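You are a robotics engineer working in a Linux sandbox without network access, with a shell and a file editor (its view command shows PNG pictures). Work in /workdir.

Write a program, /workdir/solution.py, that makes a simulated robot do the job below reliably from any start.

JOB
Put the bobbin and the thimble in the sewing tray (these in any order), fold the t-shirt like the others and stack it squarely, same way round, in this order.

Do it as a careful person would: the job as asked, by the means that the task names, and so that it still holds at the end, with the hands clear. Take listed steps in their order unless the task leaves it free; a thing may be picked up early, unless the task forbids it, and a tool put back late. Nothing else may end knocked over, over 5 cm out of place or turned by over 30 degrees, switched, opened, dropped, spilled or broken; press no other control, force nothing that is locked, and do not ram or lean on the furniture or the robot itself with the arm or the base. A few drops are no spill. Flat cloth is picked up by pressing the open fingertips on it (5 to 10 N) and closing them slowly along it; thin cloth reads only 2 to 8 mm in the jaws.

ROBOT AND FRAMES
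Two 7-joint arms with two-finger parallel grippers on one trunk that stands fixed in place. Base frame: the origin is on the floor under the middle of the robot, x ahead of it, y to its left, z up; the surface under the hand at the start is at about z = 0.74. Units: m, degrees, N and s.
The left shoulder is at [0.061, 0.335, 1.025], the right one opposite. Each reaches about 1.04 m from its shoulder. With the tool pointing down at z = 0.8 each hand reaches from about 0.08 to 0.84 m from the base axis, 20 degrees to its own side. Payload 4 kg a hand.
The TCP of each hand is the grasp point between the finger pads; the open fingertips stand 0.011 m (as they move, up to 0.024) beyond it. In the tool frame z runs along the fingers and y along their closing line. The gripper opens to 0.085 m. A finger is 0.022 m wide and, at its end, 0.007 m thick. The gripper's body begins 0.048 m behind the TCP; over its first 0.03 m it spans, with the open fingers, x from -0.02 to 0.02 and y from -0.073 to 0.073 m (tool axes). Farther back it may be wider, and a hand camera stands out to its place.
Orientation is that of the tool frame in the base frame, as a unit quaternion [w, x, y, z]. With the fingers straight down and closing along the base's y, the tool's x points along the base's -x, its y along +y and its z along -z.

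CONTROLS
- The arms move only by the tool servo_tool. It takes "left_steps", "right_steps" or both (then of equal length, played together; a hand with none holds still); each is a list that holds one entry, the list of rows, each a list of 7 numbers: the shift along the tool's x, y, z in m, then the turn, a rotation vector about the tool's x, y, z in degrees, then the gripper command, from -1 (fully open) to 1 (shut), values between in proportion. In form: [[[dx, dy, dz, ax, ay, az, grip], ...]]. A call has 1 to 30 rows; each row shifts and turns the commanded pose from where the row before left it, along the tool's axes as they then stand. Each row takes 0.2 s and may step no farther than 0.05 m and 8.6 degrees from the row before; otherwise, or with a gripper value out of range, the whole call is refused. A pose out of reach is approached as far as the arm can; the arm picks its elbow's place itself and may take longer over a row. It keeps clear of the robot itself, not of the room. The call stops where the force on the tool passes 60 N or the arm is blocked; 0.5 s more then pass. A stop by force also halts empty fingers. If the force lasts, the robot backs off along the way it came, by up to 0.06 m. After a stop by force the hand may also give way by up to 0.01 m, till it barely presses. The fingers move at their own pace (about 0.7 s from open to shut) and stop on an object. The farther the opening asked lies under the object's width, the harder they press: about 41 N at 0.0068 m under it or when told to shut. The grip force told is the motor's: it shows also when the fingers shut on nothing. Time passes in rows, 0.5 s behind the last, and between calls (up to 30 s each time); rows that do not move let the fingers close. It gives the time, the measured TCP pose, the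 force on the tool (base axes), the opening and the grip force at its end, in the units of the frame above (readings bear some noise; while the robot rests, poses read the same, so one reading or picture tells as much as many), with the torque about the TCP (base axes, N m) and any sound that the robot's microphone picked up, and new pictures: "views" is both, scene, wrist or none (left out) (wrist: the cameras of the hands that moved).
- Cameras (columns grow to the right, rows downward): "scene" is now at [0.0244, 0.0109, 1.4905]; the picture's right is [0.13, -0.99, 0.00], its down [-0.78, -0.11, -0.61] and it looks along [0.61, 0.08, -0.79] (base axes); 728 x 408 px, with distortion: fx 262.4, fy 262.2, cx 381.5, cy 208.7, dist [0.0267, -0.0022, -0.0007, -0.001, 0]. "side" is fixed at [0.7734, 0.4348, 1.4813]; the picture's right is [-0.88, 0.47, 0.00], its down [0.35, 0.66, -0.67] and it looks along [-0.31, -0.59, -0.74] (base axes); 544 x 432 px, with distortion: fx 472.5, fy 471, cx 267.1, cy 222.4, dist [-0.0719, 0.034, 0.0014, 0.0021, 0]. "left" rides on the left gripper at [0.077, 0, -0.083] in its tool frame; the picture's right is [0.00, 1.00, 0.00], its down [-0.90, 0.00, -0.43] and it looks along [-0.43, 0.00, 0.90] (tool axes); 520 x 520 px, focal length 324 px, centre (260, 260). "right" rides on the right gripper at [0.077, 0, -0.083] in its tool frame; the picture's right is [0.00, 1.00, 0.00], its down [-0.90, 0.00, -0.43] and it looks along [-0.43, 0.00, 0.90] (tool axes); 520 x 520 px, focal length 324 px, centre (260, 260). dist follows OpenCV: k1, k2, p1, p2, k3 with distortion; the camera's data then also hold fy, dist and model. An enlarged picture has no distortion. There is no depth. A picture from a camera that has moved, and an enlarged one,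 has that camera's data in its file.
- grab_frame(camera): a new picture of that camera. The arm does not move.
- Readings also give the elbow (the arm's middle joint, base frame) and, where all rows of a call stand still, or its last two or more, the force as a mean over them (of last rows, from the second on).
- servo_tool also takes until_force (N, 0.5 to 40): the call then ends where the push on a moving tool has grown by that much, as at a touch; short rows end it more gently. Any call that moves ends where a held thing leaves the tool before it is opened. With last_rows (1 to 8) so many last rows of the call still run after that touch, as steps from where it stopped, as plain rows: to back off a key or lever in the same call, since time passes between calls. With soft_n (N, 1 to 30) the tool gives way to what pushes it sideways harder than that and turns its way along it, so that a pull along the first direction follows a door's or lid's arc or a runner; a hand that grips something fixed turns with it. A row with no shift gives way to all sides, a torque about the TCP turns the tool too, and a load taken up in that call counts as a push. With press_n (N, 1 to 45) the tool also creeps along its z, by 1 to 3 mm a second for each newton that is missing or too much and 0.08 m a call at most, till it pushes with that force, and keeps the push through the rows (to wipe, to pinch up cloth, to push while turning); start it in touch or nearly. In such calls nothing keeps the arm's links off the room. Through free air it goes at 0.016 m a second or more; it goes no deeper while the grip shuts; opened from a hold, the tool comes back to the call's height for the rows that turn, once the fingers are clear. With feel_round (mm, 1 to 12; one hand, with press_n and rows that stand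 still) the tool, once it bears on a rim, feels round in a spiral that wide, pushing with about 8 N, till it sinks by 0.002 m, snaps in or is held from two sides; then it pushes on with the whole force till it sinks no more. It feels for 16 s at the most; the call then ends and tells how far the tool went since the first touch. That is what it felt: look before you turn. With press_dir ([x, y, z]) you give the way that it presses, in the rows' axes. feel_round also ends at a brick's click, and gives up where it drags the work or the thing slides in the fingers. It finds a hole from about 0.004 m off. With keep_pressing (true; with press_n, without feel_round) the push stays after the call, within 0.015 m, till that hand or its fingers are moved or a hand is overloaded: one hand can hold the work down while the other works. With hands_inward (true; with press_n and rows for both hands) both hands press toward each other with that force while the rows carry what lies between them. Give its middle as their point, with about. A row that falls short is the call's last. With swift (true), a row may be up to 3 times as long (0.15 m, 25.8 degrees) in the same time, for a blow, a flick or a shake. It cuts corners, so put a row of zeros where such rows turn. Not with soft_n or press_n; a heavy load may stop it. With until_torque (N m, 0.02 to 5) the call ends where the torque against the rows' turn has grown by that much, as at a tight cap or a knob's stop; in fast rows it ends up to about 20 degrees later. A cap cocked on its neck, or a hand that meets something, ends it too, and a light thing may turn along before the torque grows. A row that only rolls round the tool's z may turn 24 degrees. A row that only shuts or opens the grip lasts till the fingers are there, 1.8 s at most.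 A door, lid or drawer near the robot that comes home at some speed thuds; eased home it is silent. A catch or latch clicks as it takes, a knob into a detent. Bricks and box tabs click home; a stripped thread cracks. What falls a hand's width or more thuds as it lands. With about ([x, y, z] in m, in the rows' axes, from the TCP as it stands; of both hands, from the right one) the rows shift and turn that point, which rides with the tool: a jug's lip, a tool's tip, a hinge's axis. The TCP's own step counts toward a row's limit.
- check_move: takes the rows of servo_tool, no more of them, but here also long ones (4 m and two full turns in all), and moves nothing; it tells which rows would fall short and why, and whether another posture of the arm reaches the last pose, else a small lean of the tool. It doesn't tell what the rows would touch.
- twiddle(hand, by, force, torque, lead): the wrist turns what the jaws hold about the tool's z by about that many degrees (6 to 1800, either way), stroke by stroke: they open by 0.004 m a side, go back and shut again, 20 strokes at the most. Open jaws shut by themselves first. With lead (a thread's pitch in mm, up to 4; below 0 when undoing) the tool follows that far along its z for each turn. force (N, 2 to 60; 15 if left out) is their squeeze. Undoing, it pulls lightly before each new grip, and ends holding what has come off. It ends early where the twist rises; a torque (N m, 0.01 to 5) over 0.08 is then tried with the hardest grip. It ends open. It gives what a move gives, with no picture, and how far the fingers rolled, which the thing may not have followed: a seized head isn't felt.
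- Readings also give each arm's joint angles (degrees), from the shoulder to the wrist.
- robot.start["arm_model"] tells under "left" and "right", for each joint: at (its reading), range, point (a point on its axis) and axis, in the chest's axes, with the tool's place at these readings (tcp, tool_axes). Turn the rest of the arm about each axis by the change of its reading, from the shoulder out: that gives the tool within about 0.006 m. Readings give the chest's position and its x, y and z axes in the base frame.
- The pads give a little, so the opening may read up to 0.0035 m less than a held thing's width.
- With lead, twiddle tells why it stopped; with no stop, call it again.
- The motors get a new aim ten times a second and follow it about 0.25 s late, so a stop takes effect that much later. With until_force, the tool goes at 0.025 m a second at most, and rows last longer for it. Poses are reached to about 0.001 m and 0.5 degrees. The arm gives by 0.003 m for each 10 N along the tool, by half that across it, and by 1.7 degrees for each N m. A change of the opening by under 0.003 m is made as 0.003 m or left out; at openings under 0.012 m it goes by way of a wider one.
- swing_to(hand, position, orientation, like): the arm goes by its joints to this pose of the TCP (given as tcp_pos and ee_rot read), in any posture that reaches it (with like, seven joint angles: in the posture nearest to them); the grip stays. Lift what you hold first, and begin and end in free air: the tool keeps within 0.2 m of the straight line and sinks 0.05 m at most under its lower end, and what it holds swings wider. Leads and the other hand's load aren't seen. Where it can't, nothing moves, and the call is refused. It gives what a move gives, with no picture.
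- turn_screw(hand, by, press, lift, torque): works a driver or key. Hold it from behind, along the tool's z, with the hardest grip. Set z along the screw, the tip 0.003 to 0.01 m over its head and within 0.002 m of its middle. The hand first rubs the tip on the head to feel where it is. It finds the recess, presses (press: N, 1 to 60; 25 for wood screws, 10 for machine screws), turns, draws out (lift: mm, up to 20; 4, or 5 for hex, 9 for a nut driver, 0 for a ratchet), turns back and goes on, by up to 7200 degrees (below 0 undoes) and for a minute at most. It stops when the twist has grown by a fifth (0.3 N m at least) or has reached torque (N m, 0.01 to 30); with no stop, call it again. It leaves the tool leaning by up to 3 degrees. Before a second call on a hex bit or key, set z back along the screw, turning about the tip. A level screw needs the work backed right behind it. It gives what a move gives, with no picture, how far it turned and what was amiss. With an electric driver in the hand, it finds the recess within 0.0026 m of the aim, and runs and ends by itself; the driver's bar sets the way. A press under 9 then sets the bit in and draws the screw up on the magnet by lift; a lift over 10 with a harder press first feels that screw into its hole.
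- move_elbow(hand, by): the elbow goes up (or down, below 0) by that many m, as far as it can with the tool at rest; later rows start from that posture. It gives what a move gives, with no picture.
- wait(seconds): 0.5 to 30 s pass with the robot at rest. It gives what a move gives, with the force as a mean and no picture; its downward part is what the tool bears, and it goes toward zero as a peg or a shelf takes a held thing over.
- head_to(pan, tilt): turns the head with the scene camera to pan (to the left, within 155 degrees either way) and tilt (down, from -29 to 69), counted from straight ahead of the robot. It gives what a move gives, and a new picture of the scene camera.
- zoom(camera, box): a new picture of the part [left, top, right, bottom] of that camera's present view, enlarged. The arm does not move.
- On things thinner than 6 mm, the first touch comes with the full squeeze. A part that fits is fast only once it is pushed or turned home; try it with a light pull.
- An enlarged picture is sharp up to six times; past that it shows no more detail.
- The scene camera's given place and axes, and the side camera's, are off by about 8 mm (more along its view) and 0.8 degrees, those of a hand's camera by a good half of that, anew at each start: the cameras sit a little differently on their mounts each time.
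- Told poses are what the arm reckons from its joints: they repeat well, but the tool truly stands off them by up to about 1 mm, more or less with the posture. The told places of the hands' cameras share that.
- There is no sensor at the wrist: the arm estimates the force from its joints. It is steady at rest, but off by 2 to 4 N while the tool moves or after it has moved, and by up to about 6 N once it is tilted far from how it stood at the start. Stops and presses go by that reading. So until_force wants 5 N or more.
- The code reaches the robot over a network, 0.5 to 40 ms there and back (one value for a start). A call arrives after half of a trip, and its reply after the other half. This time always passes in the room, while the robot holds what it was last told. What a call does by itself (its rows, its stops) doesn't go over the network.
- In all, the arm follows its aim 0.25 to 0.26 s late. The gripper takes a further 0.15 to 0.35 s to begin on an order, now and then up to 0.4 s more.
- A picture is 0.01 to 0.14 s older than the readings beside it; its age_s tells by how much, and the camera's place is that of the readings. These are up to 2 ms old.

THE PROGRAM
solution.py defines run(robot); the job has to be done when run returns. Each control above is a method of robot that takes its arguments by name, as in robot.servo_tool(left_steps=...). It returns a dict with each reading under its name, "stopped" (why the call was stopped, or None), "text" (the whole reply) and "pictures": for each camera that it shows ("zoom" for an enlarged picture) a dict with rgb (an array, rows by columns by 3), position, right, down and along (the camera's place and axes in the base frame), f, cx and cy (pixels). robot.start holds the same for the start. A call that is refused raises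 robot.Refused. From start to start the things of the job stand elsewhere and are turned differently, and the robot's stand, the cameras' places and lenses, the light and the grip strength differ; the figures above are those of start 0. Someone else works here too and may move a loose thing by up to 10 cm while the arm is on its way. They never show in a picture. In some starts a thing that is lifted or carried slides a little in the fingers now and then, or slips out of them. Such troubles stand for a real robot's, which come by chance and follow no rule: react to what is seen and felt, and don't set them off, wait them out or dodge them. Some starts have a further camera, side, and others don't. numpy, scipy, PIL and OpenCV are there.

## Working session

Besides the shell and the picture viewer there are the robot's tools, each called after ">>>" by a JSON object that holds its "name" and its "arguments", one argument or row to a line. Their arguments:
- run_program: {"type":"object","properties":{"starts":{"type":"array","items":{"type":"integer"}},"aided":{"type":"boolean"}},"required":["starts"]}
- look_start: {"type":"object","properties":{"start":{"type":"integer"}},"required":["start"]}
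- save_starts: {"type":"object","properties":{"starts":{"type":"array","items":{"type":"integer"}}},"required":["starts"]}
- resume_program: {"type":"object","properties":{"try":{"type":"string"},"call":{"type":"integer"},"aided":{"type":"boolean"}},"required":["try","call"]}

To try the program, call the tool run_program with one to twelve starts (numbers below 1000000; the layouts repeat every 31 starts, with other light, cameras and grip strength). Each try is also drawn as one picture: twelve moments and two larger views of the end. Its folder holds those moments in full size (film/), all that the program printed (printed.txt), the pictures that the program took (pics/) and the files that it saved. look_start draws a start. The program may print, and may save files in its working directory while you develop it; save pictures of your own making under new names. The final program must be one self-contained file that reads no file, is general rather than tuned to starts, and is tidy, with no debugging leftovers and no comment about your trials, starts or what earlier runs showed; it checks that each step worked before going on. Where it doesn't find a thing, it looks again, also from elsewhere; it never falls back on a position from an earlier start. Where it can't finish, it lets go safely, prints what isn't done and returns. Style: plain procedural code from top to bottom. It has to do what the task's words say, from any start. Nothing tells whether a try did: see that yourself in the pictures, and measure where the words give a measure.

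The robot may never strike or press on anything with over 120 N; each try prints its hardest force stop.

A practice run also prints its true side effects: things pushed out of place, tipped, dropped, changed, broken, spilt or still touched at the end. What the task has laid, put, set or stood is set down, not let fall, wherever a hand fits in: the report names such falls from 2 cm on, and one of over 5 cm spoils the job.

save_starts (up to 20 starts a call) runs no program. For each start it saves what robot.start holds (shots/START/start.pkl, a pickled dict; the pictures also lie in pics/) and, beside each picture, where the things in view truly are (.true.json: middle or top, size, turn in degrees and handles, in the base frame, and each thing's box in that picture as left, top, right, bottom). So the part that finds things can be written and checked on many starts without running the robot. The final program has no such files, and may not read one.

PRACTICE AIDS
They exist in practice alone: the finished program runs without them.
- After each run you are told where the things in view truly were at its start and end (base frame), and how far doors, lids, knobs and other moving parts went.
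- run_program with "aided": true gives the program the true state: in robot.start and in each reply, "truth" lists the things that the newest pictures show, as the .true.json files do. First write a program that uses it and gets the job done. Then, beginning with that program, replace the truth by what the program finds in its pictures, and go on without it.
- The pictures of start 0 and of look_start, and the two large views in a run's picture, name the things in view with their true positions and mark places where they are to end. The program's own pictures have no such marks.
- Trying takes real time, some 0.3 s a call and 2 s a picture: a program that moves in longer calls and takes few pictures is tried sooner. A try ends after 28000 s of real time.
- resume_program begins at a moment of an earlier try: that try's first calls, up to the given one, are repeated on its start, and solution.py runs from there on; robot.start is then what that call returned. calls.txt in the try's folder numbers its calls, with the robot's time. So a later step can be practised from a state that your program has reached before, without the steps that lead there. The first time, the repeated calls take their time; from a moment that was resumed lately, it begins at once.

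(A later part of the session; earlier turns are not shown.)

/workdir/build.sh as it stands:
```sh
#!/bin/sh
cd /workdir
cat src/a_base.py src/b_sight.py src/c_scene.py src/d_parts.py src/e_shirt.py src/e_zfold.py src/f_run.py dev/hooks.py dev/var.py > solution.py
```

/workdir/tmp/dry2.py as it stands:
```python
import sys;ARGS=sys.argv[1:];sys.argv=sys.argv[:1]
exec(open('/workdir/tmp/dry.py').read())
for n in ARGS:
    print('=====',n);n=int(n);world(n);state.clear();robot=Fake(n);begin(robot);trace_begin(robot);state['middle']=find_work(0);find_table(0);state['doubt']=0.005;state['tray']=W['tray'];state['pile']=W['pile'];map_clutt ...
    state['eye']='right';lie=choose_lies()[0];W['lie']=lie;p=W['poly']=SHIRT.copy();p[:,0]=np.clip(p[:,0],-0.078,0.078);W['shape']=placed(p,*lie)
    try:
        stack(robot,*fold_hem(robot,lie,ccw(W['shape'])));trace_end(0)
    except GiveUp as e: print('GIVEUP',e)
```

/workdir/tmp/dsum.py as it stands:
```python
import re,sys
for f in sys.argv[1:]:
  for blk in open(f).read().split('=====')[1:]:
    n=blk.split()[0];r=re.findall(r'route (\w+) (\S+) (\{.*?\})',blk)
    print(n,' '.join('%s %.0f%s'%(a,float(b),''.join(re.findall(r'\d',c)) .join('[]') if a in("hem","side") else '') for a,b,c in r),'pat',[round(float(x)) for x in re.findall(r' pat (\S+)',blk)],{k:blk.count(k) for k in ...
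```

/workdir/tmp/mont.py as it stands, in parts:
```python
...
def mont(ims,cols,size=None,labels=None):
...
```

```bash
cd /workdir && cat src/e_zfold.py src/f_run.py dev/hooks.py dev/var.py dev/exp.py
```

```text
# ---------------------------------------------------------------- folding

SCOOP_LEAN = 55.0            # how far the hand leans to slide a finger under the folded shirt


def pat(robot, pats, height):
    """Presses the cloth down to that height with the open fingertips. Each pat is a place, the direction of the line
    through both fingers and their opening."""
    routes = []
    for hand in sorted(HANDS, key=lambda h: norm(pats[0][0] - shoulder(h))):
        keys = [key(place, height + up, direction + 90, give) for place, direction, _ in pats
                for up, give in ((0.045, FIRM), (0, PINCH), (0.045, FIRM))]
        routes.append(plan({hand: [(0, [raised(keys[0], 0.05)] + keys + [raised(keys[-1], 0.05)])]}))
        if routes[-1][0] < 10:
            break
    route = min(routes, key=lambda route: route[0])
    trace("pat", route[0], route[3])  #D
    if route[0] >= UNSAFE:
        return
    (hand, way), = set_out(robot, route).items()
    for i, (_, _, width) in enumerate(pats):
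        above, down, up = way[3 * i + 1:3 * i + 4]
        down[2] += tip_beyond_tcp(width) - TIP + 0.011 * np.sin(np.radians(norm(down[4:])))
        state["grip"][hand] = grip_for(width)
        glide(robot, {hand: [above, raised(down, 0.015)]}, 0.02)
        glide(robot, {hand: [raised(down, -0.004)]}, 0.005, until_force=T("patn", 9))
        glide(robot, {hand: [up]})
    glide(robot, {hand: way[-1:]})


def fold_side(robot, lie, outline, side, layers):
    """Folds one side of the shirt, with its sleeve, onto the back."""
    inward = -side * heading(lie[1] - 90)
    corners = corners_of(outline)
    holds = {"left": (SLEEVE_TIP, T("sum_s", 0.176) + T("far_s", 0.006) * side, 0.01 + layers), "right": (HEM_CORNER, T("sum_h", 0.158) + T("far_h", 0.006) * side, 0.008)}
    options, bites = {}, {}
    for hand, (point, mirror, low) in holds.items():
        flat = placed(point * [side, 1], *lie)
        corner = min(corners, key=lambda c: norm(c[1] - flat) - 0.0002 * c[0])
        if norm(corner[1] - flat) > 0.06:
            return False
        bites[hand], options[hand] = corner_bites(outline, corner, T("w", 0.028), T("inset", 0.013)), []
        for bite in bites[hand]:
            start = bite[0] + flat - corner[1]
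            across, up = unplaced(start, *lie)
            end = placed((side * mirror - across, up), *lie)
            keys = taking_keys(bite, hand == "left", heading(lie[1]) * (1 if hand == "left" else -1), 0.004)
            yaw, top, lean = keys[0][3], T("hk", 0.3) * norm(end - start) / 2 + 0.012, -T("lean", 45) * inward
            keys += [key(start, 0.016, yaw, STEADY), key(start + (end - start) * 0.5, top + 0.004, yaw, STEADY, 0.4 * lean),
                     key(start + (end - start) * 0.85, top * T("hk2", 0.5) + low, yaw, STEADY, 0.8 * lean), key(end, low, yaw, FIRM, lean)]
            hinge = abs(heading(bite[1]) @ inward)
            options[hand].append((T("pin_" + hand, 15 if hand == "right" else 5) * (1 - hinge) + crowding(bite), keys + leaving_keys(keys[-1], T("comb", 0.03) * inward if T("comb", 0.03) else None)))
    route = plan(options)
    trace_route("side", route, bites)  #D
    spots = take_cloth(robot, route, bites)
    if spots is None:
        return False
    done = carry(robot, stretch_of(spots, 4, 8), 0.02)
    let_go(robot, HANDS, stretch_of(spots, 8) if done else None)
    return done


def widths_of(outline, lie, rows):
    """Where the cloth ends on either side, at these distances up from the hem."""
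    local = unplaced(outline, *lie)
    bands = [local[abs(local[:, 1] - row) < 0.005, 0] for row in rows]
    return np.array([(band.min(), band.max()) if len(band) else (0.0, 0.0) for band in bands])


def squared_up(outline, lie):
    """The lie that runs up the middle of a folded piece from its lower end, and the piece's length and width."""
    ups = unplaced(outline, *lie)[:, 1]
    rows = np.arange(ups.min() + 0.03, ups.max() - 0.035, 0.005)
    widths = widths_of(outline, lie, rows)
    slope, offset = np.polyfit(rows, widths.mean(1), 1)
    lie = placed((offset, 0), *lie), lie[1] - np.degrees(slope)
    local = unplaced(outline, *lie)
    ends = local[abs(abs(local[:, 0]) - 0.04) < 0.018, 1]
    low, high = np.median(ends[ends < rows.mean()]), np.percentile(ends[ends > rows.mean()], 75)
    return (placed((0, low), *lie), lie[1]), high - low, np.diff(widths).mean()


def fold_sides(robot, lie, outline):
    """Folds the flat shirt to a strip. Gives its lie and outline."""
    rim = along_edges(SHIRT)
    for side, layers in ((-1, 0.0), (1, 0.007)):
        fold_side(robot, lie, outline, side, layers)
        if T("sidepat", 0): pat(robot, [(placed((side * 0.062, up), *lie), lie[1], 0.05) for up in (0.04, 0.14, 0.25)[:T("sidepat", 0)]], 0.003)
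        outline, views = see_shirt(robot, placed(SHIRT_MIDDLE, *lie), lie[1], 0.4, 0.006)
        rim = rim[side * rim[:, 0] < 0.055]
        lie, misses = fit_shape(rim, outline, lie)
        widths = widths_of(outline, lie, np.arange(0.02, 0.3, 0.045))
        trace_top("side%d" % side, views, outline, placed(rim, *lie), (lie, misses.mean(), widths.T))  #D
    return lie, outline


def free_room(points):
    """How far the points lie inside the free part of the table."""
    return np.minimum.reduce([on_table(points, 0.015), on_table(points, None) - 0.04, clutter_gap(points),
                              box_gap(points, state["tray"]), box_gap(points, state["pile"])])


def plan_slide(lie, goal, length):
    """A way that presses open fingertips on the folded shirt and slides it to the goal; a strip takes both hands."""
    low, turned = 0.008 + tip_beyond_tcp(0.08) - TIP, wrap(goal[1] - lie[1])
    start, end = placed((0, length / 2), *lie), placed((0, length / 2), *goal)

    def options(along):
        stops = [(start + (end - start) * share + along * heading(lie[1] + turned * share), turned * share) for share in np.linspace(0, 1, 4)]
        steps = [(*stops[0], 0.13, LOOSE)] + [(*stop, 0.0, (20, 22, 2.5)) for stop in stops] + [(*stops[-1], 0.12, LOOSE)]
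        return [(abs(more) / 20, [key(place, low + up, lie[1] + more + angle, give) for place, angle, up, give in steps]) for more in (0, 45, -45, 90)]

    if length > 0.25:
        return plan({"left": options(0.085), "right": options(-0.085)})
    return min((plan({hand: options(0.0)}) for hand in HANDS), key=lambda route: route[0])


def slide(robot, route):
    spots = set_out(robot, route)
    hold_still(robot, {hand: 0.08 for hand in spots})
    glide(robot, {hand: [raised(way[1], 0.035)] for hand, way in spots.items()})
    for hand, way in spots.items():
        glide(robot, {hand: [raised(way[1], -0.012)]}, 0.005, until_force=6)
        rise = 0.011 * np.sin(np.radians(norm(way[1:5, 4:])))
        way[1:5, 2] = here(hand)[2] + rise - rise[0]
    glide(robot, stretch_of(spots, 2, 5), 0.012, press_n=6)
    trace("slid", [here(hand) - way[4] for hand, way in spots.items()])  #D
    glide(robot, {hand: [raised(here(hand), 0.04), way[5]] for hand, way in spots.items()})


def scooping_lack(folds, angle):
    """By how much the right arm lacks room to come in low at each of these places, heading that way."""
    ends = np.array([spot(fold, 0.03, angle - 270, SCOOP_LEAN * heading(angle)) for fold in folds])
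    first, joints = easy_pose("right", ends[len(ends) // 2])
    figures = margins("right", joints, between(np.broadcast_to(first, ends.shape), ends, 5))[0][:, -1]
    return np.maximum(1.5 - figures, 0).sum(1)


def better_lies(lie, length):
    """Lies to which the strip or the folded shirt can be slid and where the hands have room to go on, the best first."""
    start = placed((0, length / 2), *lie)
    grid = grid_round(start, 0.27, 0.015).reshape(-1, 2)
    grid = grid[free_room(grid) > 0.08]
    rim, fits = along_edges(np.array([(1, 1), (-1, 1), (-1, -1), (1, -1)]) * [0.078, length / 2], 0.025), []
    first = min(free_room(placed(rim, start, lie[1])).min() - 0.004, 0.005)
    for angle in state["table"][0] + np.arange(30, 145, 8.0):
        turned = wrap(angle - lie[1])
        room = np.min([free_room(placed(rim, (start + (grid - start) * share)[:, None], lie[1] + turned * share)).min(1) - need
                       for share, need in ((0.25, first), (0.5, first), (0.75, first), (1, 0.01))], 0)
        centres = grid[room >= 0]
        if not len(centres):
            continue
        ends = centres - length / 2 * heading(angle)
        cost = 2 * scooping_lack(ends + (length - 0.17) * heading(angle), angle)
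        if length > 0.25:
            cost = np.minimum(cost, 3)
            for hand, side in zip(HANDS, (-1, 1)):
                corner = placed((side * 0.06, 0), ends, angle)
                cost += 60 * np.maximum(norm(corner - shoulder(hand)) - 0.7, 0) + 400 * np.maximum(0.025 - free_room(corner - 0.01 * heading(angle)), 0)
        cost += norm(centres - start) / 0.1 + abs(turned) / 40
        fits.append((cost.min(), ends[cost.argmin()], angle))
    return [fit[1:] for fit in sorted(fits, key=lambda fit: fit[0])[:4]]


def see_folded(robot, lie, length):
    """Looks at the strip or the folded shirt. Gives its lie, from its lower end to its collar, its length and outline."""
    outline, views = see_shirt(robot, placed((0, length / 2), *lie), lie[1], 0.4 if length > 0.25 else 0.33, 0.006 if length > 0.25 else 0.013)
    lie, length, width = squared_up(outline, lie)
    trace_top("strip" if length > 0.25 else "bundle", views, outline, [lie[0]], lie, length, width)  #D
    return lie, length, outline


def make_room(robot, planner, lie, length, outline, fair):
    """Plans the next step, and first slides the shirt to a better place if the step's cost here is more than fair.
    Gives the plan and the shirt's lie."""
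    work = planner(lie, length, outline)
    if work[0][0] > fair:
        trace_route("first", work[0])  #D
        best = work[0][0] - 3, None, None
        for goal in better_lies(lie, length):
            cost = planner(goal, length, placed(unplaced(outline, *lie), *goal))[0][0]
            route = plan_slide(lie, goal, length) if cost < best[0] else None
            trace("goal", cost, goal, route and route[0])  #D
            if route and route[0] < UNSAFE and cost + route[0] / 10 < best[0]:
                best = cost + route[0] / 10, goal, route
            if best[0] < fair:
                break
        _, goal, route = best
        if route:
            trace_route("slide", route)  #D
            slide(robot, route)
            lie, length, outline = see_folded(robot, goal, length)
            work = planner(lie, length, outline)
    return work, lie


def plan_hem(lie, length, outline):
    """A way that takes the hem with both hands and lays it below the collar. Also gives the bites."""
    up = heading(lie[1])
    options, bites = {}, {}
    for hand, side in zip(HANDS, (-1, 1)):
        edge = abs(widths_of(outline, lie, [0.02])[0, (side + 1) // 2])
        bites[hand] = [bite_at(outline, placed((side * across, along), *lie), lie[1] + 180 + side * turned, T("w2", 0.03))
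                       for across, along, turned in ((edge - T("hin", 0.021), 0, 0), (edge - 0.012, 0.004, 40))]
        options[hand] = []
        for cost, bite in zip(T("hemcost", (0, 5)), bites[hand]):
            keys = taking_keys(bite, hand == "left", side * heading(lie[1] - 90), 0.008)
            across, along = unplaced(bite[0], *lie)
            start, end = bite[0], placed((across, length - T("short", 0.033) - along), *lie)
            yaw, lean = keys[0][3], -35 * up
            keys += [key(start + (end - start) * share, height, yaw, STEADY, part * lean)
                     for share, height, part in ((0.2, 0.068, 0), (0.5, 0.11, 0.3), (0.82, 0.08, 0.8), (1, 0.026, 1))]
            options[hand].append((cost + crowding(bite), keys + leaving_keys(keys[-1], 0.02 * up)))
    return plan(options), bites


def fold_hem(robot, lie, outline):
    """Folds the strip's lower half up over its upper half. Gives the lie, length and outline of the folded shirt."""
    lie, length, _ = squared_up(outline, lie)
    (route, bites), lie = make_room(robot, plan_hem, lie, length, outline, T("fair", 12))
    trace_route("hem", route, bites)  #D
    spots = take_cloth(robot, route, bites, 7, T("slide2", 0.0))
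    if spots is not None:
        done = carry(robot, stretch_of(spots, 4, 8), 0.025)
        let_go(robot, HANDS, stretch_of(spots, 8) if done else None)
    return see_folded(robot, (placed((0, length - 0.17), *lie), lie[1]), 0.17)


# ---------------------------------------------------------------- stacking

def plan_stacking(lie, length, outline):
    """A way that slides one finger under the fold, lifts the shirt by it and lays it, turned over, on the pile."""
    centre, angle, size = state["pile"]
    up, forward = heading(lie[1]), heading(angle)
    yaw, turned = lie[1] + 90, wrap(angle - lie[1] - 180)
    under, tilt = T("under", 0.03), SCOOP_LEAN
    held = under + 0.011
    hang = length - held + 0.015
    ahead, above = 0.025 * np.cos(np.radians(tilt)), 0.027 * np.sin(np.radians(tilt)) - 0.001
    keys = [key(lie[0] + (along + ahead) * up, height + above, yaw, give, part * tilt * up)
            for along, height, give, part in ((-0.012, 0.08, FIRM, 0.8), (-0.012, 0.006, (1, 2, 2), 1), (under, 0, (1, 2, 2), 1))]
    over = lie[0] + (length - 0.03) * up
    land, end, low = size[0] / 2 + T("land", 0.012), held - length / 2 + T("end", 0.0), T("low3", 0.028)
    keys += [key(lie[0] + (held + 0.025) * up, 0.085, yaw, LOOSE, tilt / 2 * up), key(over, hang + 0.015, yaw, LOOSE)]
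    keys += [key(over + (centre + land * forward - over) * share, hang + 0.075, yaw + turned * share, FREE) for share in (0.2, 0.6)]
    lay = [(land, hang + 0.03, 0), (land - 0.005, hang - 0.005, 0.1)]
    lay += [(land + (end - land) * np.sin(a), low + (hang - 0.005 - low) * np.cos(a) ** 1.2, a / 1.57) for a in np.radians([30, 60, 90])]
    routes = []
    for lean in T("lean3", (45, 28, 10)):
        laying = [key(centre + along * forward, PILE_HEIGHT + height, yaw + turned, (3, 5, 20), part * lean * forward) for along, height, part in lay]
        routes.append(plan({"right": [((45 - lean) / 10, keys + laying + leaving_keys(laying[-1], -T("comb3", 0.04) * forward))]}))
        if routes[-1][0] < 8:
            break
    return min(routes, key=lambda route: route[0]), None


def stack(robot, lie, length, outline):
    """Takes the folded shirt by its fold and lays it on the pile, front up."""
    (route, _), _ = make_room(robot, plan_stacking, lie, length, outline, 12)
    trace_route("stack", route)  #D
    (hand, way), = set_out(robot, route).items()
    state["grip"][hand] = grip_for(0.04)
    glide(robot, {hand: way[1:2]}, 0.02)
    glide(robot, {hand: [raised(here(hand), -0.014)]}, 0.002, until_force=5)
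    way[2, 2] = here(hand)[2] + 0.001
    glide(robot, {hand: way[2:3]}, 0.01)
    hold_still(robot, {hand: 0})
    trace("scooped", opening(hand), way[2])  #D
    done = opening(hand) > 0.003 and carry(robot, {hand: way[3:8]})
    if done:
        hold_still(robot, {hand: 0}, 3)
        done = carry(robot, {hand: way[8:12]}, 0.02)
    let_go(robot, [hand], {hand: way[12:]} if done else None, T("open3", 0.03))
    return done


def smooth(robot):
    """Pats the shirt on the pile flat, from its middle to its fold."""
    centre, angle, _ = state["pile"]
    pat(robot, [(centre + along * heading(angle), angle + 90, width) for along, width in T("pats", ((0.0, 0.08), (-0.035, 0.03), (-0.035, 0.085), (-0.062, 0.03), (-0.062, 0.085)))], PILE_HEIGHT + 0.002)


# ---------------------------------------------------------------- the job

def run(robot):
    begin(robot)
    trace_begin(robot)  #D
    try:
        views = survey(robot)
        state["heap"] = shirt_outline(views, state["middle"], 0.003).mean(0)
        left_out = put_parts_in_tray(robot, views)
        trace("left out", left_out)  #D
        if T("stop", 0): return  #D
        lie, outline = spread_shirt(robot)
        lie, outline = fold_sides(robot, lie, outline)
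        lie, length, outline = fold_hem(robot, lie, outline)
        if length > 0.22: raise GiveUp("hem not folded")  #D
        stack(robot, lie, length, outline)
        trace_end(robot, "pre")  #D
        smooth(robot)
        trace_end(robot)  #D
        travel(robot, {})
    except GiveUp as reason:
        print("Not done:", reason)
        trace("GIVEUP", reason)  #D
    except Exception: trace(traceback.format_exc()); print("EXC")  #D
import time,os,sys,traceback,pickle
DRY=os.environ.get('DRY')
LOG=sys.stdout if DRY else open('log.txt','w')
np.set_printoptions(precision=3,suppress=True,linewidth=220)
VAR={258.6:0,305.5:1,298.8:2,258.7:3,296.9:4,303.3:5,278.3:6,256.9:7,318.1:8,301.4:9,298.1:10,248.9:11}
TUNE={}
def T(n,d): return TUNE.get(n,d)
def fmt(a):
    if isinstance(a,(float,np.floating)): return '%.4g'%a
    if isinstance(a,(list,tuple)): return '('+' '.join(fmt(x) for x in a)+')'
    return str(a).replace('\n','') if isinstance(a,np.ndarray) else str(a)
def trace(*a): print('%.0f'%state['now']['time'],*[fmt(x) for x in a],file=LOG,flush=True)
def thing(n,r=None):
    for t in (r or state['now']).get('truth',[]):
        if t['name']==n: return t
def trace_begin(robot):
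    state['robot']=robot;state['t0']=time.time();state['n']=0;f=robot.start['pictures']['scene']['f']
    TUNE.update(variant(VAR.get(f,int(round(f*10))),f in VAR));trace('TUNE',TUNE)
def topview(v,c,r=0.26,res=0.001,h=0.006,marks=(),angle=0):
    g=grid_round((0,0),r,res)[::-1,::-1];g=c+g[...,:1]*heading(angle)+g[...,1:]*heading(angle+90)
    im=np.zeros(g.shape[:2]+(3,),np.uint8)
    for w in v[::-1]:
        p=project(w,at_height(g,h)).astype(np.float32);ok=np.isfinite(sample(w,'bright',at_height(g,h)))
        im[ok]=cv2.remap(w['rgb'][...,::-1].copy(),p[...,0],p[...,1],cv2.INTER_LINEAR)[ok]
    for pts,col in marks:
        pts=np.atleast_2d(pts)
        for q in pts:
            x,y=(q-c)@heading(angle),(q-c)@heading(angle+90);cv2.circle(im,(int(round((r-y)/res)),int(round((r-x)/res))),0 if len(pts)>30 else 3,col,-1)
    return im
def dev_relief(views,c,r,res,angle=0,top=0.11):
    g=grid_round((0,0),r,res)[::-1,::-1];g=c+g[...,:1]*heading(angle)+g[...,1:]*heading(angle+90);L=np.arange(-0.002,top,0.002);S=[]
    for v in views:
        b=np.log(v['rgb'].astype(np.float32).sum(2)+20);v['fine']=np.where(np.isfinite(v['bright']),cv2.GaussianBlur(b,(0,0),0.8)-cv2.GaussianBlur(b,(0,0),4),np.nan).astype(np.float32)
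    B=lambda x:cv2.GaussianBlur(x,(0,0),0.005/res)
    for l in L:
        p=[np.nan_to_num(sample(v,'fine',at_height(g,l))) for v in views]
        S.append(cv2.GaussianBlur(np.mean([B(a*b)/np.sqrt(B(a*a)*B(b*b)+1e-10) for a,b in itertools.combinations(p,2)],0),(0,0),1.5))
    return ndimage.median_filter(L[np.argmax(S,0)],5)
def heat(H,size): return cv2.resize(cv2.applyColorMap((np.clip(H/0.05,0,1)*255).astype(np.uint8),cv2.COLORMAP_TURBO),(size,size),interpolation=cv2.INTER_NEAREST)
def trace_survey(views):
    trace('mount',[np.r_[m[:3]*1000,np.degrees(m[3:])].round(1) for m in state['mount'].values()],'table',state['table'],[-o for n,o in state['walls']],'tray',state['tray'],'pile',state['pile'],'rest',[r[0] for r in state['rest'].values()])
    if DRY: return
    pickle.dump(({k:v for k,v in state.items() if k not in('robot','clutter','now')},[{k:v[k] for k in('camera','position')} for v in views]),open('state.pkl','wb'))
    g,h=state['heights'];a=topview(views[::-1][2:]+views[-2:],state['middle'],0.8,0.003,0);cv2.imwrite('map.jpg',np.hstack([a,heat(h[::-1,::-1]/6,len(a))]))
def trace_top(tag,views,outline,marks,*more):
    t=thing('baby t-shirt');trace(tag,*more,'top',t and t['top_z'])
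    if DRY: return
    c=(outline.max(0)+outline.min(0))/2;r=0.14 if tag in('heap','bundle') else 0.24;state['n']+=1
    a=topview(views,c,r,r/240,marks=[(outline[::2],(255,0,0)),(np.array(marks),(0,0,255))])
    cv2.imwrite('%s_%d.jpg'%(tag,state['n']),a);cv2.imwrite('%sH_%d.jpg'%(tag,state['n']),heat(dev_relief(views,c,r,0.0015,top=0.07),len(a)))
def trace_route(tag,route,bites=None):
    trace('route',tag,route[0],route[3],'real %.0f'%(time.time()-state['t0']),bites and [bites[h][route[3][h]][1] for h in bites])
    if route[0]>=UNSAFE or DRY and route[0]>15:
        hs=list(route[1]);c=np.array([route[1][h] for h in hs]);n=legs_of(c,0.05,12);w=cut(c,n);f=safety({h:w[i][None] for i,h in enumerate(hs)},{**{h:state['rest'][h][1] for h in HANDS},**route[2]})[0][0]
        nm=[h[0]+'.'+x for h in hs for x in['reach']+['J%d'%j for j in range(1,8)]+['table','trunk','back','side'][:2+len(state['walls'])]+['clutter']];nm+=['arms']*99;leg=np.repeat(np.arange(1,len(n)+1),n)
        trace('worst',sorted({nm[j]:'%s %.1f@%d'%(nm[j],f[:,j].min(),leg[f[:,j].argmin()]) for j in np.argsort(-f.min(0)) if f[:,j].min()<0.2}.values()))
    for h,k in route[1].items(): trace('   ',h,' '.join('(%.0f,%.0f,%.0f)'%tuple(x[3:]) for x in k))
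def trace_side(tag,lie):
    if DRY: return
    robot=state['robot'];c=(here('left')[:3]+here('right')[:3])/2-[0,0,0.17]
    for cam in('side','scene'):
        if cam not in robot.start['pictures']: continue
        v=view_of(robot.start,cam);u=project(v,c);h=0.24*v['lens'][0,0]/norm(c-v['position']);H,W=v['rgb'].shape[:2];h=min(h,H/2-1);u=np.clip(u,[h,h],[W-h,H-h])
        cv2.imwrite('%s_%s.jpg'%(tag,cam),robot.zoom(camera=cam,box=[int(u[0]-h),int(u[1]-h),int(u[0]+h),int(u[1]+h)])['pictures']['zoom']['rgb'][...,::-1])
def trace_end(robot,tag='end'):
    c,a,size=state['pile'];vs=[]
    for d in(a+90,a-90): vs+=look(robot,c,0.33,None,10*heading(d),'right')
    t=thing('baby t-shirt');trace('END',t and {k:t[k] for k in t if k in('corners','top_z','neck')},'real %.0f'%(time.time()-state['t0']))
    if DRY: return
    box=along_edges(np.array([c+i*size[0]/2*heading(a)+j*size[1]/2*heading(a+90) for i,j in((1,1),(-1,1),(-1,-1),(1,-1))]),0.002)
    im=topview(vs[::-1],c,0.14,0.28/480,0.06,[(box,(255,0,0))],a);cv2.imwrite(tag+'.jpg',im);cv2.imwrite(tag+'H.jpg',heat(dev_relief(vs,c,0.14,0.0012,a)-0.04,len(im)))
JL=None if DRY else open('joints.txt','w')
def trace_note(r):
    if DRY: return
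    print('%.1f'%r['time'],*[fmt(np.array(r[h+k],float).round(d)) for h in HANDS for k,d in(('_joint angles',0),('_tcp_pos',3),('_wrist_force',0),('_opening',4))],(r.get('stopped') or '')[:90],file=JL,flush=True)
    if r.get('stopped') and 'as much as was asked' not in r['stopped']: trace('STOP',r['stopped'][:110],*[np.array(r[h+'_joint angles']).round() for h in HANDS],*[np.array(r[h+'_wrist_force']).round() for h in HANDS])
def variant(v,known):
    return {'comb':[0,0.02][v%2],'hk':[0.3,0.55,0.8][v//2%3],'phi':[0,-8][v//6%2]}
def resumed(robot, runs):
    run = runs[min(runs, key=lambda t: abs(t - robot.start['time']))]
    L = open('/workdir/runs/%s/log.txt' % run).read()
    state.update(pickle.load(open('/workdir/runs/%s/state.pkl' % run, 'rb'))[0])
    state['grip'] = {h: -1.0 for h in HANDS}; note(robot.start); mark_obstacles()
    state['robot'] = robot; state['t0'] = time.time(); state['n'] = 0
    _ = ('side', 'scene') if os.path.exists('/workdir/runs/%s/pics/000_side.png' % run) else ('scene',)
    TUNE.update(XT); trace('TUNE', run, TUNE)
    import re
    m = [x for x in re.findall(r'(\d+) (?:flat|side-1|side1|strip|bundle) \(+\[([^\]]*)\] (\S+?)\)', L) if float(x[0]) < robot.start['time'] + 2][-1]
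    return np.array(m[1].split(), float), float(m[2])


def plan_hem(lie, length, outline):
    up = heading(lie[1])
    bite = bite_at(outline, lie[0], lie[1] + 180, T("w2", 0.03))
    across, along = unplaced(bite[0], *lie)
    start, end = bite[0], placed((across, length - T("short", 0.033) - along), *lie)
    yaw, lean = bite[1] + 90, -T("hlean", 35) * up
    keys = taking_keys(bite, True, up, 0.008)[:2]
    keys += [key(start + (end - start) * share, height * T("hh", 1), yaw, (3, 15, 30), part * lean)
             for share, height, part in ((0.2, 0.068, 0), (0.5, 0.11, 0.3), (0.82, 0.08, 0.8), (1, 0.026, 1))]
    return plan({"right": [(0, keys + leaving_keys(keys[-1], 0.02 * up))]}), {"right": [bite]}


def run(robot):
    try:
        lie = resumed(robot, RUNS)
        outline, views = see_shirt(robot, placed(SHIRT_MIDDLE, *lie), lie[1], 0.4, 0.006)
        lie, length, _ = squared_up(outline, lie)
        route, bites = plan_hem(lie, length, outline)
        trace_route("hem", route, bites)
        spots = take_cloth(robot, route, bites, 7)
        for k in (2, 3, 4, 5):
            carry(robot, stretch_of(spots, k, k + 1), 0.025)
            v = view_of(robot.grab_frame(camera='scene') | {q: state['now'][q] for q in ('left_joint angles', 'right_joint angles')}, 'scene'); u = project(v, at_height(placed((0, 0.15), *lie), 0.04))
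            cv2.imwrite('m%d.jpg' % k, robot.zoom(camera='scene', box=[int(u[0] - 60), int(u[1] - 60), int(u[0] + 60), int(u[1] + 60)])['pictures']['zoom']['rgb'][..., ::-1])
        let_go(robot, ["right"], stretch_of(spots, 6))
        lie, length, outline = see_folded(robot, (placed((0, length - 0.17), *lie), lie[1]), 0.17)
        if T("stack", 1):
            stack(robot, lie, length, outline)
            smooth(robot)
            trace_end(robot)
    except Exception: trace(traceback.format_exc()); print("EXC")
RUNS={309.6:'029_start13',309.7:'029_start1',290.5:'029_start18',274.0:'029_start0'}
```

```bash
cd /workdir && ls runs/034_start303 runs/034_start303/pics | head -80; head -12 runs/034_start303/log.txt; head -5 runs/034_start210/log.txt; cat tmp/x.py; ls tmp; cat dry.sh dry2.sh
```

```text
runs/034_start303:
calls.txt
film
film.png
heapH_1.jpg
heap_1.jpg
joints.txt
log.txt
map.jpg
pics
printed.txt
solution.py
state.pkl

runs/034_start303/pics:
000_left.json
000_left.png
000_right.json
000_right.png
000_scene.json
000_scene.png
000_side.json
000_side.png
005_left.json
005_left.png
008_left.json
008_left.png
012_left.json
012_left.png
016_right.json
016_right.png
017_scene.json
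017_scene.png
020_right.json
020_right.png
024_right.json
024_right.png
028_right.json
028_right.png
032_right.json
032_right.png
046_right.json
046_right.png
050_right.json
050_right.png
062_right.json
062_right.png
066_right.json
066_right.png
070_right.json
070_right.png
0 TUNE {'comb': 0.02, 'hk': 0.55, 'phi': -8}
60 pile [ 0.617 -0.418] 187 [0.169 0.17  0.169 0.17 ] [2.239 2.    3.784 2.   ] [0.002 0.004]
60 mount ([2.  5.2 1.1 0.1 0.2 0.1] [-0.5  3.   7.2  0.1 -0.1  0.1]) table (-0.2237 0.2505) (0.8965 0.2156) tray ([0.482 0.089] 0 [0.126 0.098]) pile ([ 0.617 -0.418] -173 [0.169 0.17 ]) rest ([  0.32    0.111   1.02  139.776   0.      0.   ] [   0.379   -0.447    1.02  -200.224    0.       0.   ])
60 part bobbin 0.7002 [ 0.527 -0.022]
60 part thimble 0.7208 [ 0.275 -0.132]
87 part bobbin 0.5783 [ 0.523 -0.023]
87 hover bobbin right [ 0.525 -0.022] [ 0.525 -0.021]
91 grip bobbin 0.0297 True
95 set [   0.51     0.089    0.754 -179.885   -4.93     1.371] stopped in row 8 (right hand): the force on the tool changed by as much as was asked; the commanded pose now lies on the row's line, as far along as the tool got
98 tight travel 0.04149 0.000169 ((left [ 40.   5.  -0. 101.   0.  73.   0.]) (right [26. 10. -0. 93. -0. 66.  0.]))
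105 part bobbin 0.5446 [0.509 0.089]
105 tight travel 0.04149 0.000169 ((left [ 40.   5.  -0. 101.   0.  73.   0.]) (right [ 43.  10.  -0. 126.   2.  44. -15.]))
0 TUNE {'comb': 0, 'hk': 0.3, 'phi': -8}
60 pile [ 0.619 -0.409] 181 [0.169 0.165 0.169 0.165] [2.308 2.    2.641 2.   ] [-0.007 -0.005]
60 mount ([ 3.6  1.2  1.  -0.1 -0.2 -0.1] [ 1.7  2.4 -7.9 -0.1 -0.1 -0. ]) table (0.1406 0.254) (0.896 0.5209) tray ([0.483 0.091] 180 [0.126 0.096]) pile ([ 0.619 -0.409] -179 [0.169 0.165]) rest ([  0.379   0.447   1.02  200.141   0.      0.   ] [   0.38    -0.445    1.02  -199.859    0.       0.   ])
60 part bobbin 0.6734 [ 0.528 -0.021]
60 part thimble 0.6309 [ 0.278 -0.131]
import sys; sys.path.insert(0,'/workdir/tmp')
from mont import *
import glob
runs=[r for n in sys.argv[1].split(',') for r in sorted(glob.glob(f'/workdir/runs/{n}_*'),key=lambda r:int(r.split('start')[-1]))]
pats=sys.argv[2].split(',');sz=int(sys.argv[3]);ims=[];lab=[]
for r in runs:
  for p in pats:
    fs=sorted(glob.glob(f'{r}/{p}.jpg'),key=os.path.getmtime)
    ims.append(cv2.resize(cv2.imread(fs[-1]),(sz,sz),interpolation=cv2.INTER_AREA) if fs else np.zeros((sz,sz,3),np.uint8));lab.append(r.split('/')[-1].replace('start','')+' '+p.strip('_*') if p==pats[0] else '')
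cv2.imwrite('/workdir/tmp/a.png',mont(ims,int(sys.argv[4]) if len(sys.argv)>4 else len(pats),None,lab))
a.png
b.png
c.png
cal.py
corner.py
d1.txt
d2.txt
dry.py
dry.txt
dry2.py
dsum.py
ik.py
kin.py
last.py
m0.png
m1.png
m2.png
m3.png
mont.py
n.txt
o.txt
off.py
sol_dry.py
t1.py
t10.py
t11.py
t12.py
t13.py
t2.py
t20.py
t21.py
t3.py
t30.py
t31.py
t4.py
t5.py
t6.py
t7.py
t8.py
t9.py
tab.py
tab2.py
up.py
v.py
x.py
cd /workdir; ./build.sh; python3 tmp/dry.py 24 10 6 8 28 12 23 16 22 4 9 27 30 15 > tmp/d1.txt 2>&1 &
python3 tmp/dry.py 0 1 2 3 5 7 11 13 17 18 19 20 21 25 26 29 > tmp/d2.txt 2>&1; wait
cd /workdir; ./build.sh; python3 tmp/dry2.py 24 10 6 8 28 12 23 16 22 4 9 27 30 15 29 > tmp/d1.txt 2>&1 &
python3 tmp/dry2.py 0 1 2 3 5 7 11 13 17 18 19 20 21 25 26 > tmp/d2.txt 2>&1; wait; python3 tmp/dsum.py tmp/d1.txt tmp/d2.txt
```

```bash
cd /workdir && cat tmp/dry.py tmp/mont.py; python3 - <<'E'
import sys; sys.path.insert(0,'tmp')
from mont import *
import glob
d='runs/034_start303/pics/'
fs=[d+x+'.png' for x in '000_scene 000_left 000_right 005_left 008_left 012_left 016_right 017_scene 020_right 024_right 028_right 000_side'.split()]
ims=[cv2.resize(cv2.imread(f),(360,360) if 'scene' not in f else (360,202)) for f in fs]
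ims=[np.vstack([i,np.zeros((360-len(i),360,3),np.uint8)]) for i in ims]
cv2.imwrite('tmp/a.png',mont(ims,4,None,[f.split('/')[-1] for f in fs]))
E
```

```text
import sys,os,pickle,copy,json,glob
os.environ['DRY']='1'
exec(compile(open('/workdir/solution.py').read(),'/workdir/solution.py','exec'))
sys.path.insert(0,'/workdir/tmp')
import kin
OVER=eval(os.environ.get('TUNE','{}'))
def variant(v,k): return OVER
W={}
class Fake:
    class Refused(Exception): pass
    def __init__(s,n):
        s.start=kin.load(n);s.start.setdefault('stopped',None);s.r={k:v for k,v in s.start.items()}
    def set(s,h,q):
        _,_,p,R=chain(h,q);x,y,z,w=Rotation.from_matrix(R).as_quat()
        s.r=dict(s.r);s.r[h+'_joint angles']=q.round(1).tolist();s.r[h+'_tcp_pos']=p;s.r[h+'_ee_rot']=[w,x,y,z]
        lo,hi=state['model'][h]['range'].T
        if (q<lo).any() or (q>hi).any(): print('   LIMIT',h,q.round())
        g=arms_gap(*[np.array(s.r[k+'_joint angles']) for k in HANDS]).min()
        if g<-0.004: print('   ARMSGAP %.3f'%g)
    def swing_to(s,hand,position,orientation,like): s.set(hand,np.array(like));s.r['time']+=2;return s.r
    def grab_frame(s,camera): return s.r
    def servo_tool(s,**k):
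        for h in HANDS:
            if h+'_steps' not in k: continue
            p,R=pose(h);P=[];A=[]
            for row in k[h+'_steps'][0]:
                row=np.array(row)
                if norm(row[:3])>0.05 or norm(row[3:6])>8.6: raise s.Refused(str(row))
                p=p+R@row[:3];R=R@turn(np.radians(row[3:6]));P.append(p);A.append(R)
            q=follow(h,joints_of(h),np.array(P+P[-1:])[None],np.array(A+A[-1:])[None])[0,-1]
            if norm(chain(h,q)[2]-p)>0.004: print('   SHORT',h,norm(chain(h,q)[2]-p))
            W[h]=q;s.r[h+'_opening']=max(W.get('hold',0.011),(1-row[6])*0.0425)
        for h in HANDS:
            if h+'_steps' in k: s.r[h+'_joint angles']=W[h].tolist()
        for h in HANDS:
            if h+'_steps' in k: s.set(h,W[h])
        s.r['time']+=0.5+0.2*len(P);s.r['stopped']=None
        return s.r
real={k:globals()[k] for k in('view_of','find_table','find_pile','find_tray','pick_and_place','lay_flat','fold_side','look','fold_hem','slide')}
def view_of(reply,camera): return {'camera':camera}
def calibrate(v): pass
def find_work(v): return (W['pile'][0]+W['heap'][0])/2
def find_table(v):
    a,f,wy=W['table'];state['table']=(a,f);state['walls']=[(-heading(a),-(f+0.65)),(heading(a+90),wy)]
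def find_tray(v,n,w): return W['tray']
def find_pile(v,n,w): return W['pile']
def map_clutter(v):
    a,f,wy=W['table'];g=grid_round(state['middle'],0.8,0.01);h=np.zeros(g.shape[:2]);L=lambda x,y:(f+x)*heading(a)+(wy+y)*heading(a+90)
    h[box_gap(g,(L(0.21,0.78),a,(0.224,0.085)))<0.008]=0.08;h[box_gap(g,(L(0.53,0.95),a,(0.22,0.45)))<0.008]=0.16
    state['heights']=g,h;mark_obstacles()
def find_part(v,name,near,within): return W[name]
def awkwardness(v,p,r): return {y:0 for y in range(0,180,15)}
def pick_and_place(robot,name,place,slot,views):
    W['hold']=2*PARTS[name][2];r=real['pick_and_place'](robot,name,place,slot,views);W[name]=r;W['hold']=0.011;return r
def look(robot,target,*a,**k):
    r=real['look'](robot,target,*a,**k)
    if not r: print('   NOLOOK',target,a,k)
    return r
HEAP=np.array([(0.465,-0.233),(0.505,-0.272),(0.623,-0.224),(0.645,-0.17),(0.62,-0.10),(0.57,-0.08),(0.511,-0.072),(0.493,-0.205)])
def ccw(p):
    p=along_edges(np.array(p),0.001);return ndimage.gaussian_filter1d(p if cv2.contourArea(p.astype(np.float32),oriented=True)>0 else p[::-1],1.2,axis=0,mode='wrap')
def shirt_outline(v,near,level,on_pile=False): return ccw(W['shape'])
def seen_closer(v,o,c): return o,c
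def lay_flat(robot,corners,lie):
    r=real['lay_flat'](robot,corners,lie)
    if r: W['lie']=lie;W['poly']=SHIRT.copy();W['shape']=placed(SHIRT,*lie)
    return r
def fold_side(robot,lie,outline,side,*a,**k):
    r=real['fold_side'](robot,lie,outline,side,*a,**k);p=W['poly'];p[:,0]=side*np.minimum(side*p[:,0],0.08);W['shape']=placed(p,*W['lie']);return r
real['take_cloth']=take_cloth;real['plan_hem']=plan_hem
def plan_hem(lie,length,outline): W['hem']=1;return real['plan_hem'](lie,length,outline)
def take_cloth(*a):
    r=real['take_cloth'](*a)
    if W.pop('hem',0): p=W['poly'];p[:,1]=np.maximum(p[:,1],0.15);W['shape']=placed(p,*W['lie'])
    return r
real['plan_slide']=plan_slide
def plan_slide(lie,goal,length):
    r=real['plan_slide'](lie,goal,length);W[id(r)]=(lie,goal,r);return r
def slide(robot,route):
    real['slide'](robot,route);lie,goal,_=W[id(route)];W['shape']=placed(unplaced(W['shape'],*lie),*goal);W['lie']=(placed(unplaced(W['lie'][0],*lie),*goal),W['lie'][1]+goal[1]-lie[1])
def trace_end(r,tag=''): trace('END real %.0f'%(time.time()-state['t0']))
def trace_top(*a): pass
def trace_survey(*a): pass
def world(n):
    t=kin.truth(n);W.clear();h=t['baby t-shirt'];oc=np.array(h['own_corners'])[:,:2]
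    if 'upright holder' in t and n!=14: ho=t['upright holder'];W['table']=(0.0,ho['centre'][0]-0.21,ho['centre'][1]-0.79)
    else:
        state.clear();begin(Fake(n));vs=[real['view_of'](kin.load(n),c) for c in('scene','left','right')];state['middle']=np.array(h['centre'][:2]);real['find_table'](vs)
        W['table']=(*state['table'],state['walls'][1][1]);print('table',W['table'])
    a=W['table'][0];p=t.get('folded baby t-shirt')
    if p: W['pile']=(np.array(p['centre'][:2]),a+wrap(p['yaw']+90-a,180),np.array([0.178,0.163]))
    else: W['pile']=(np.array(h['centre'][:2])+placed((0.25,0.05),0,a),a,np.array([0.178,0.163]))
    tr=t['sewing tray'];W['tray']=(np.array(tr['centre'][:2]),tr['yaw'],np.array([0.13,0.1]))
    for k in PARTS: W[k]=np.array(t[k]['centre'][:2]) if k in t else W['tray'][0]+placed((0.15,-0.1),0,a)
    W['heap']=(np.array(h['centre'][:2]),);rot=bearing(oc[2]-oc[1])-bearing(np.array([0.055,0.158]))
    W['shape']=placed(HEAP-(0.555,-0.17),W['heap'][0],rot+90)
for n in sys.argv[1:]:
    print('=====',n);world(int(n));state.clear();run(Fake(int(n)))
import cv2,numpy as np,sys,os
def mont(ims,cols,size=None,labels=None):
    out=[]
    for i,im in enumerate(ims):
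        if size: im=cv2.resize(im,size,interpolation=cv2.INTER_AREA)
        im=im.copy()
        if im.ndim==2: im=cv2.cvtColor(im,cv2.COLOR_GRAY2BGR)
        if labels is not None:
            cv2.putText(im,str(labels[i]),(4,18),0,0.6,(0,0,0),3);cv2.putText(im,str(labels[i]),(4,18),0,0.6,(255,255,255),1)
        out.append(im)
    while len(out)%cols: out.append(np.zeros_like(out[0]))
    return np.vstack([np.hstack(out[i:i+cols]) for i in range(0,len(out),cols)])
```

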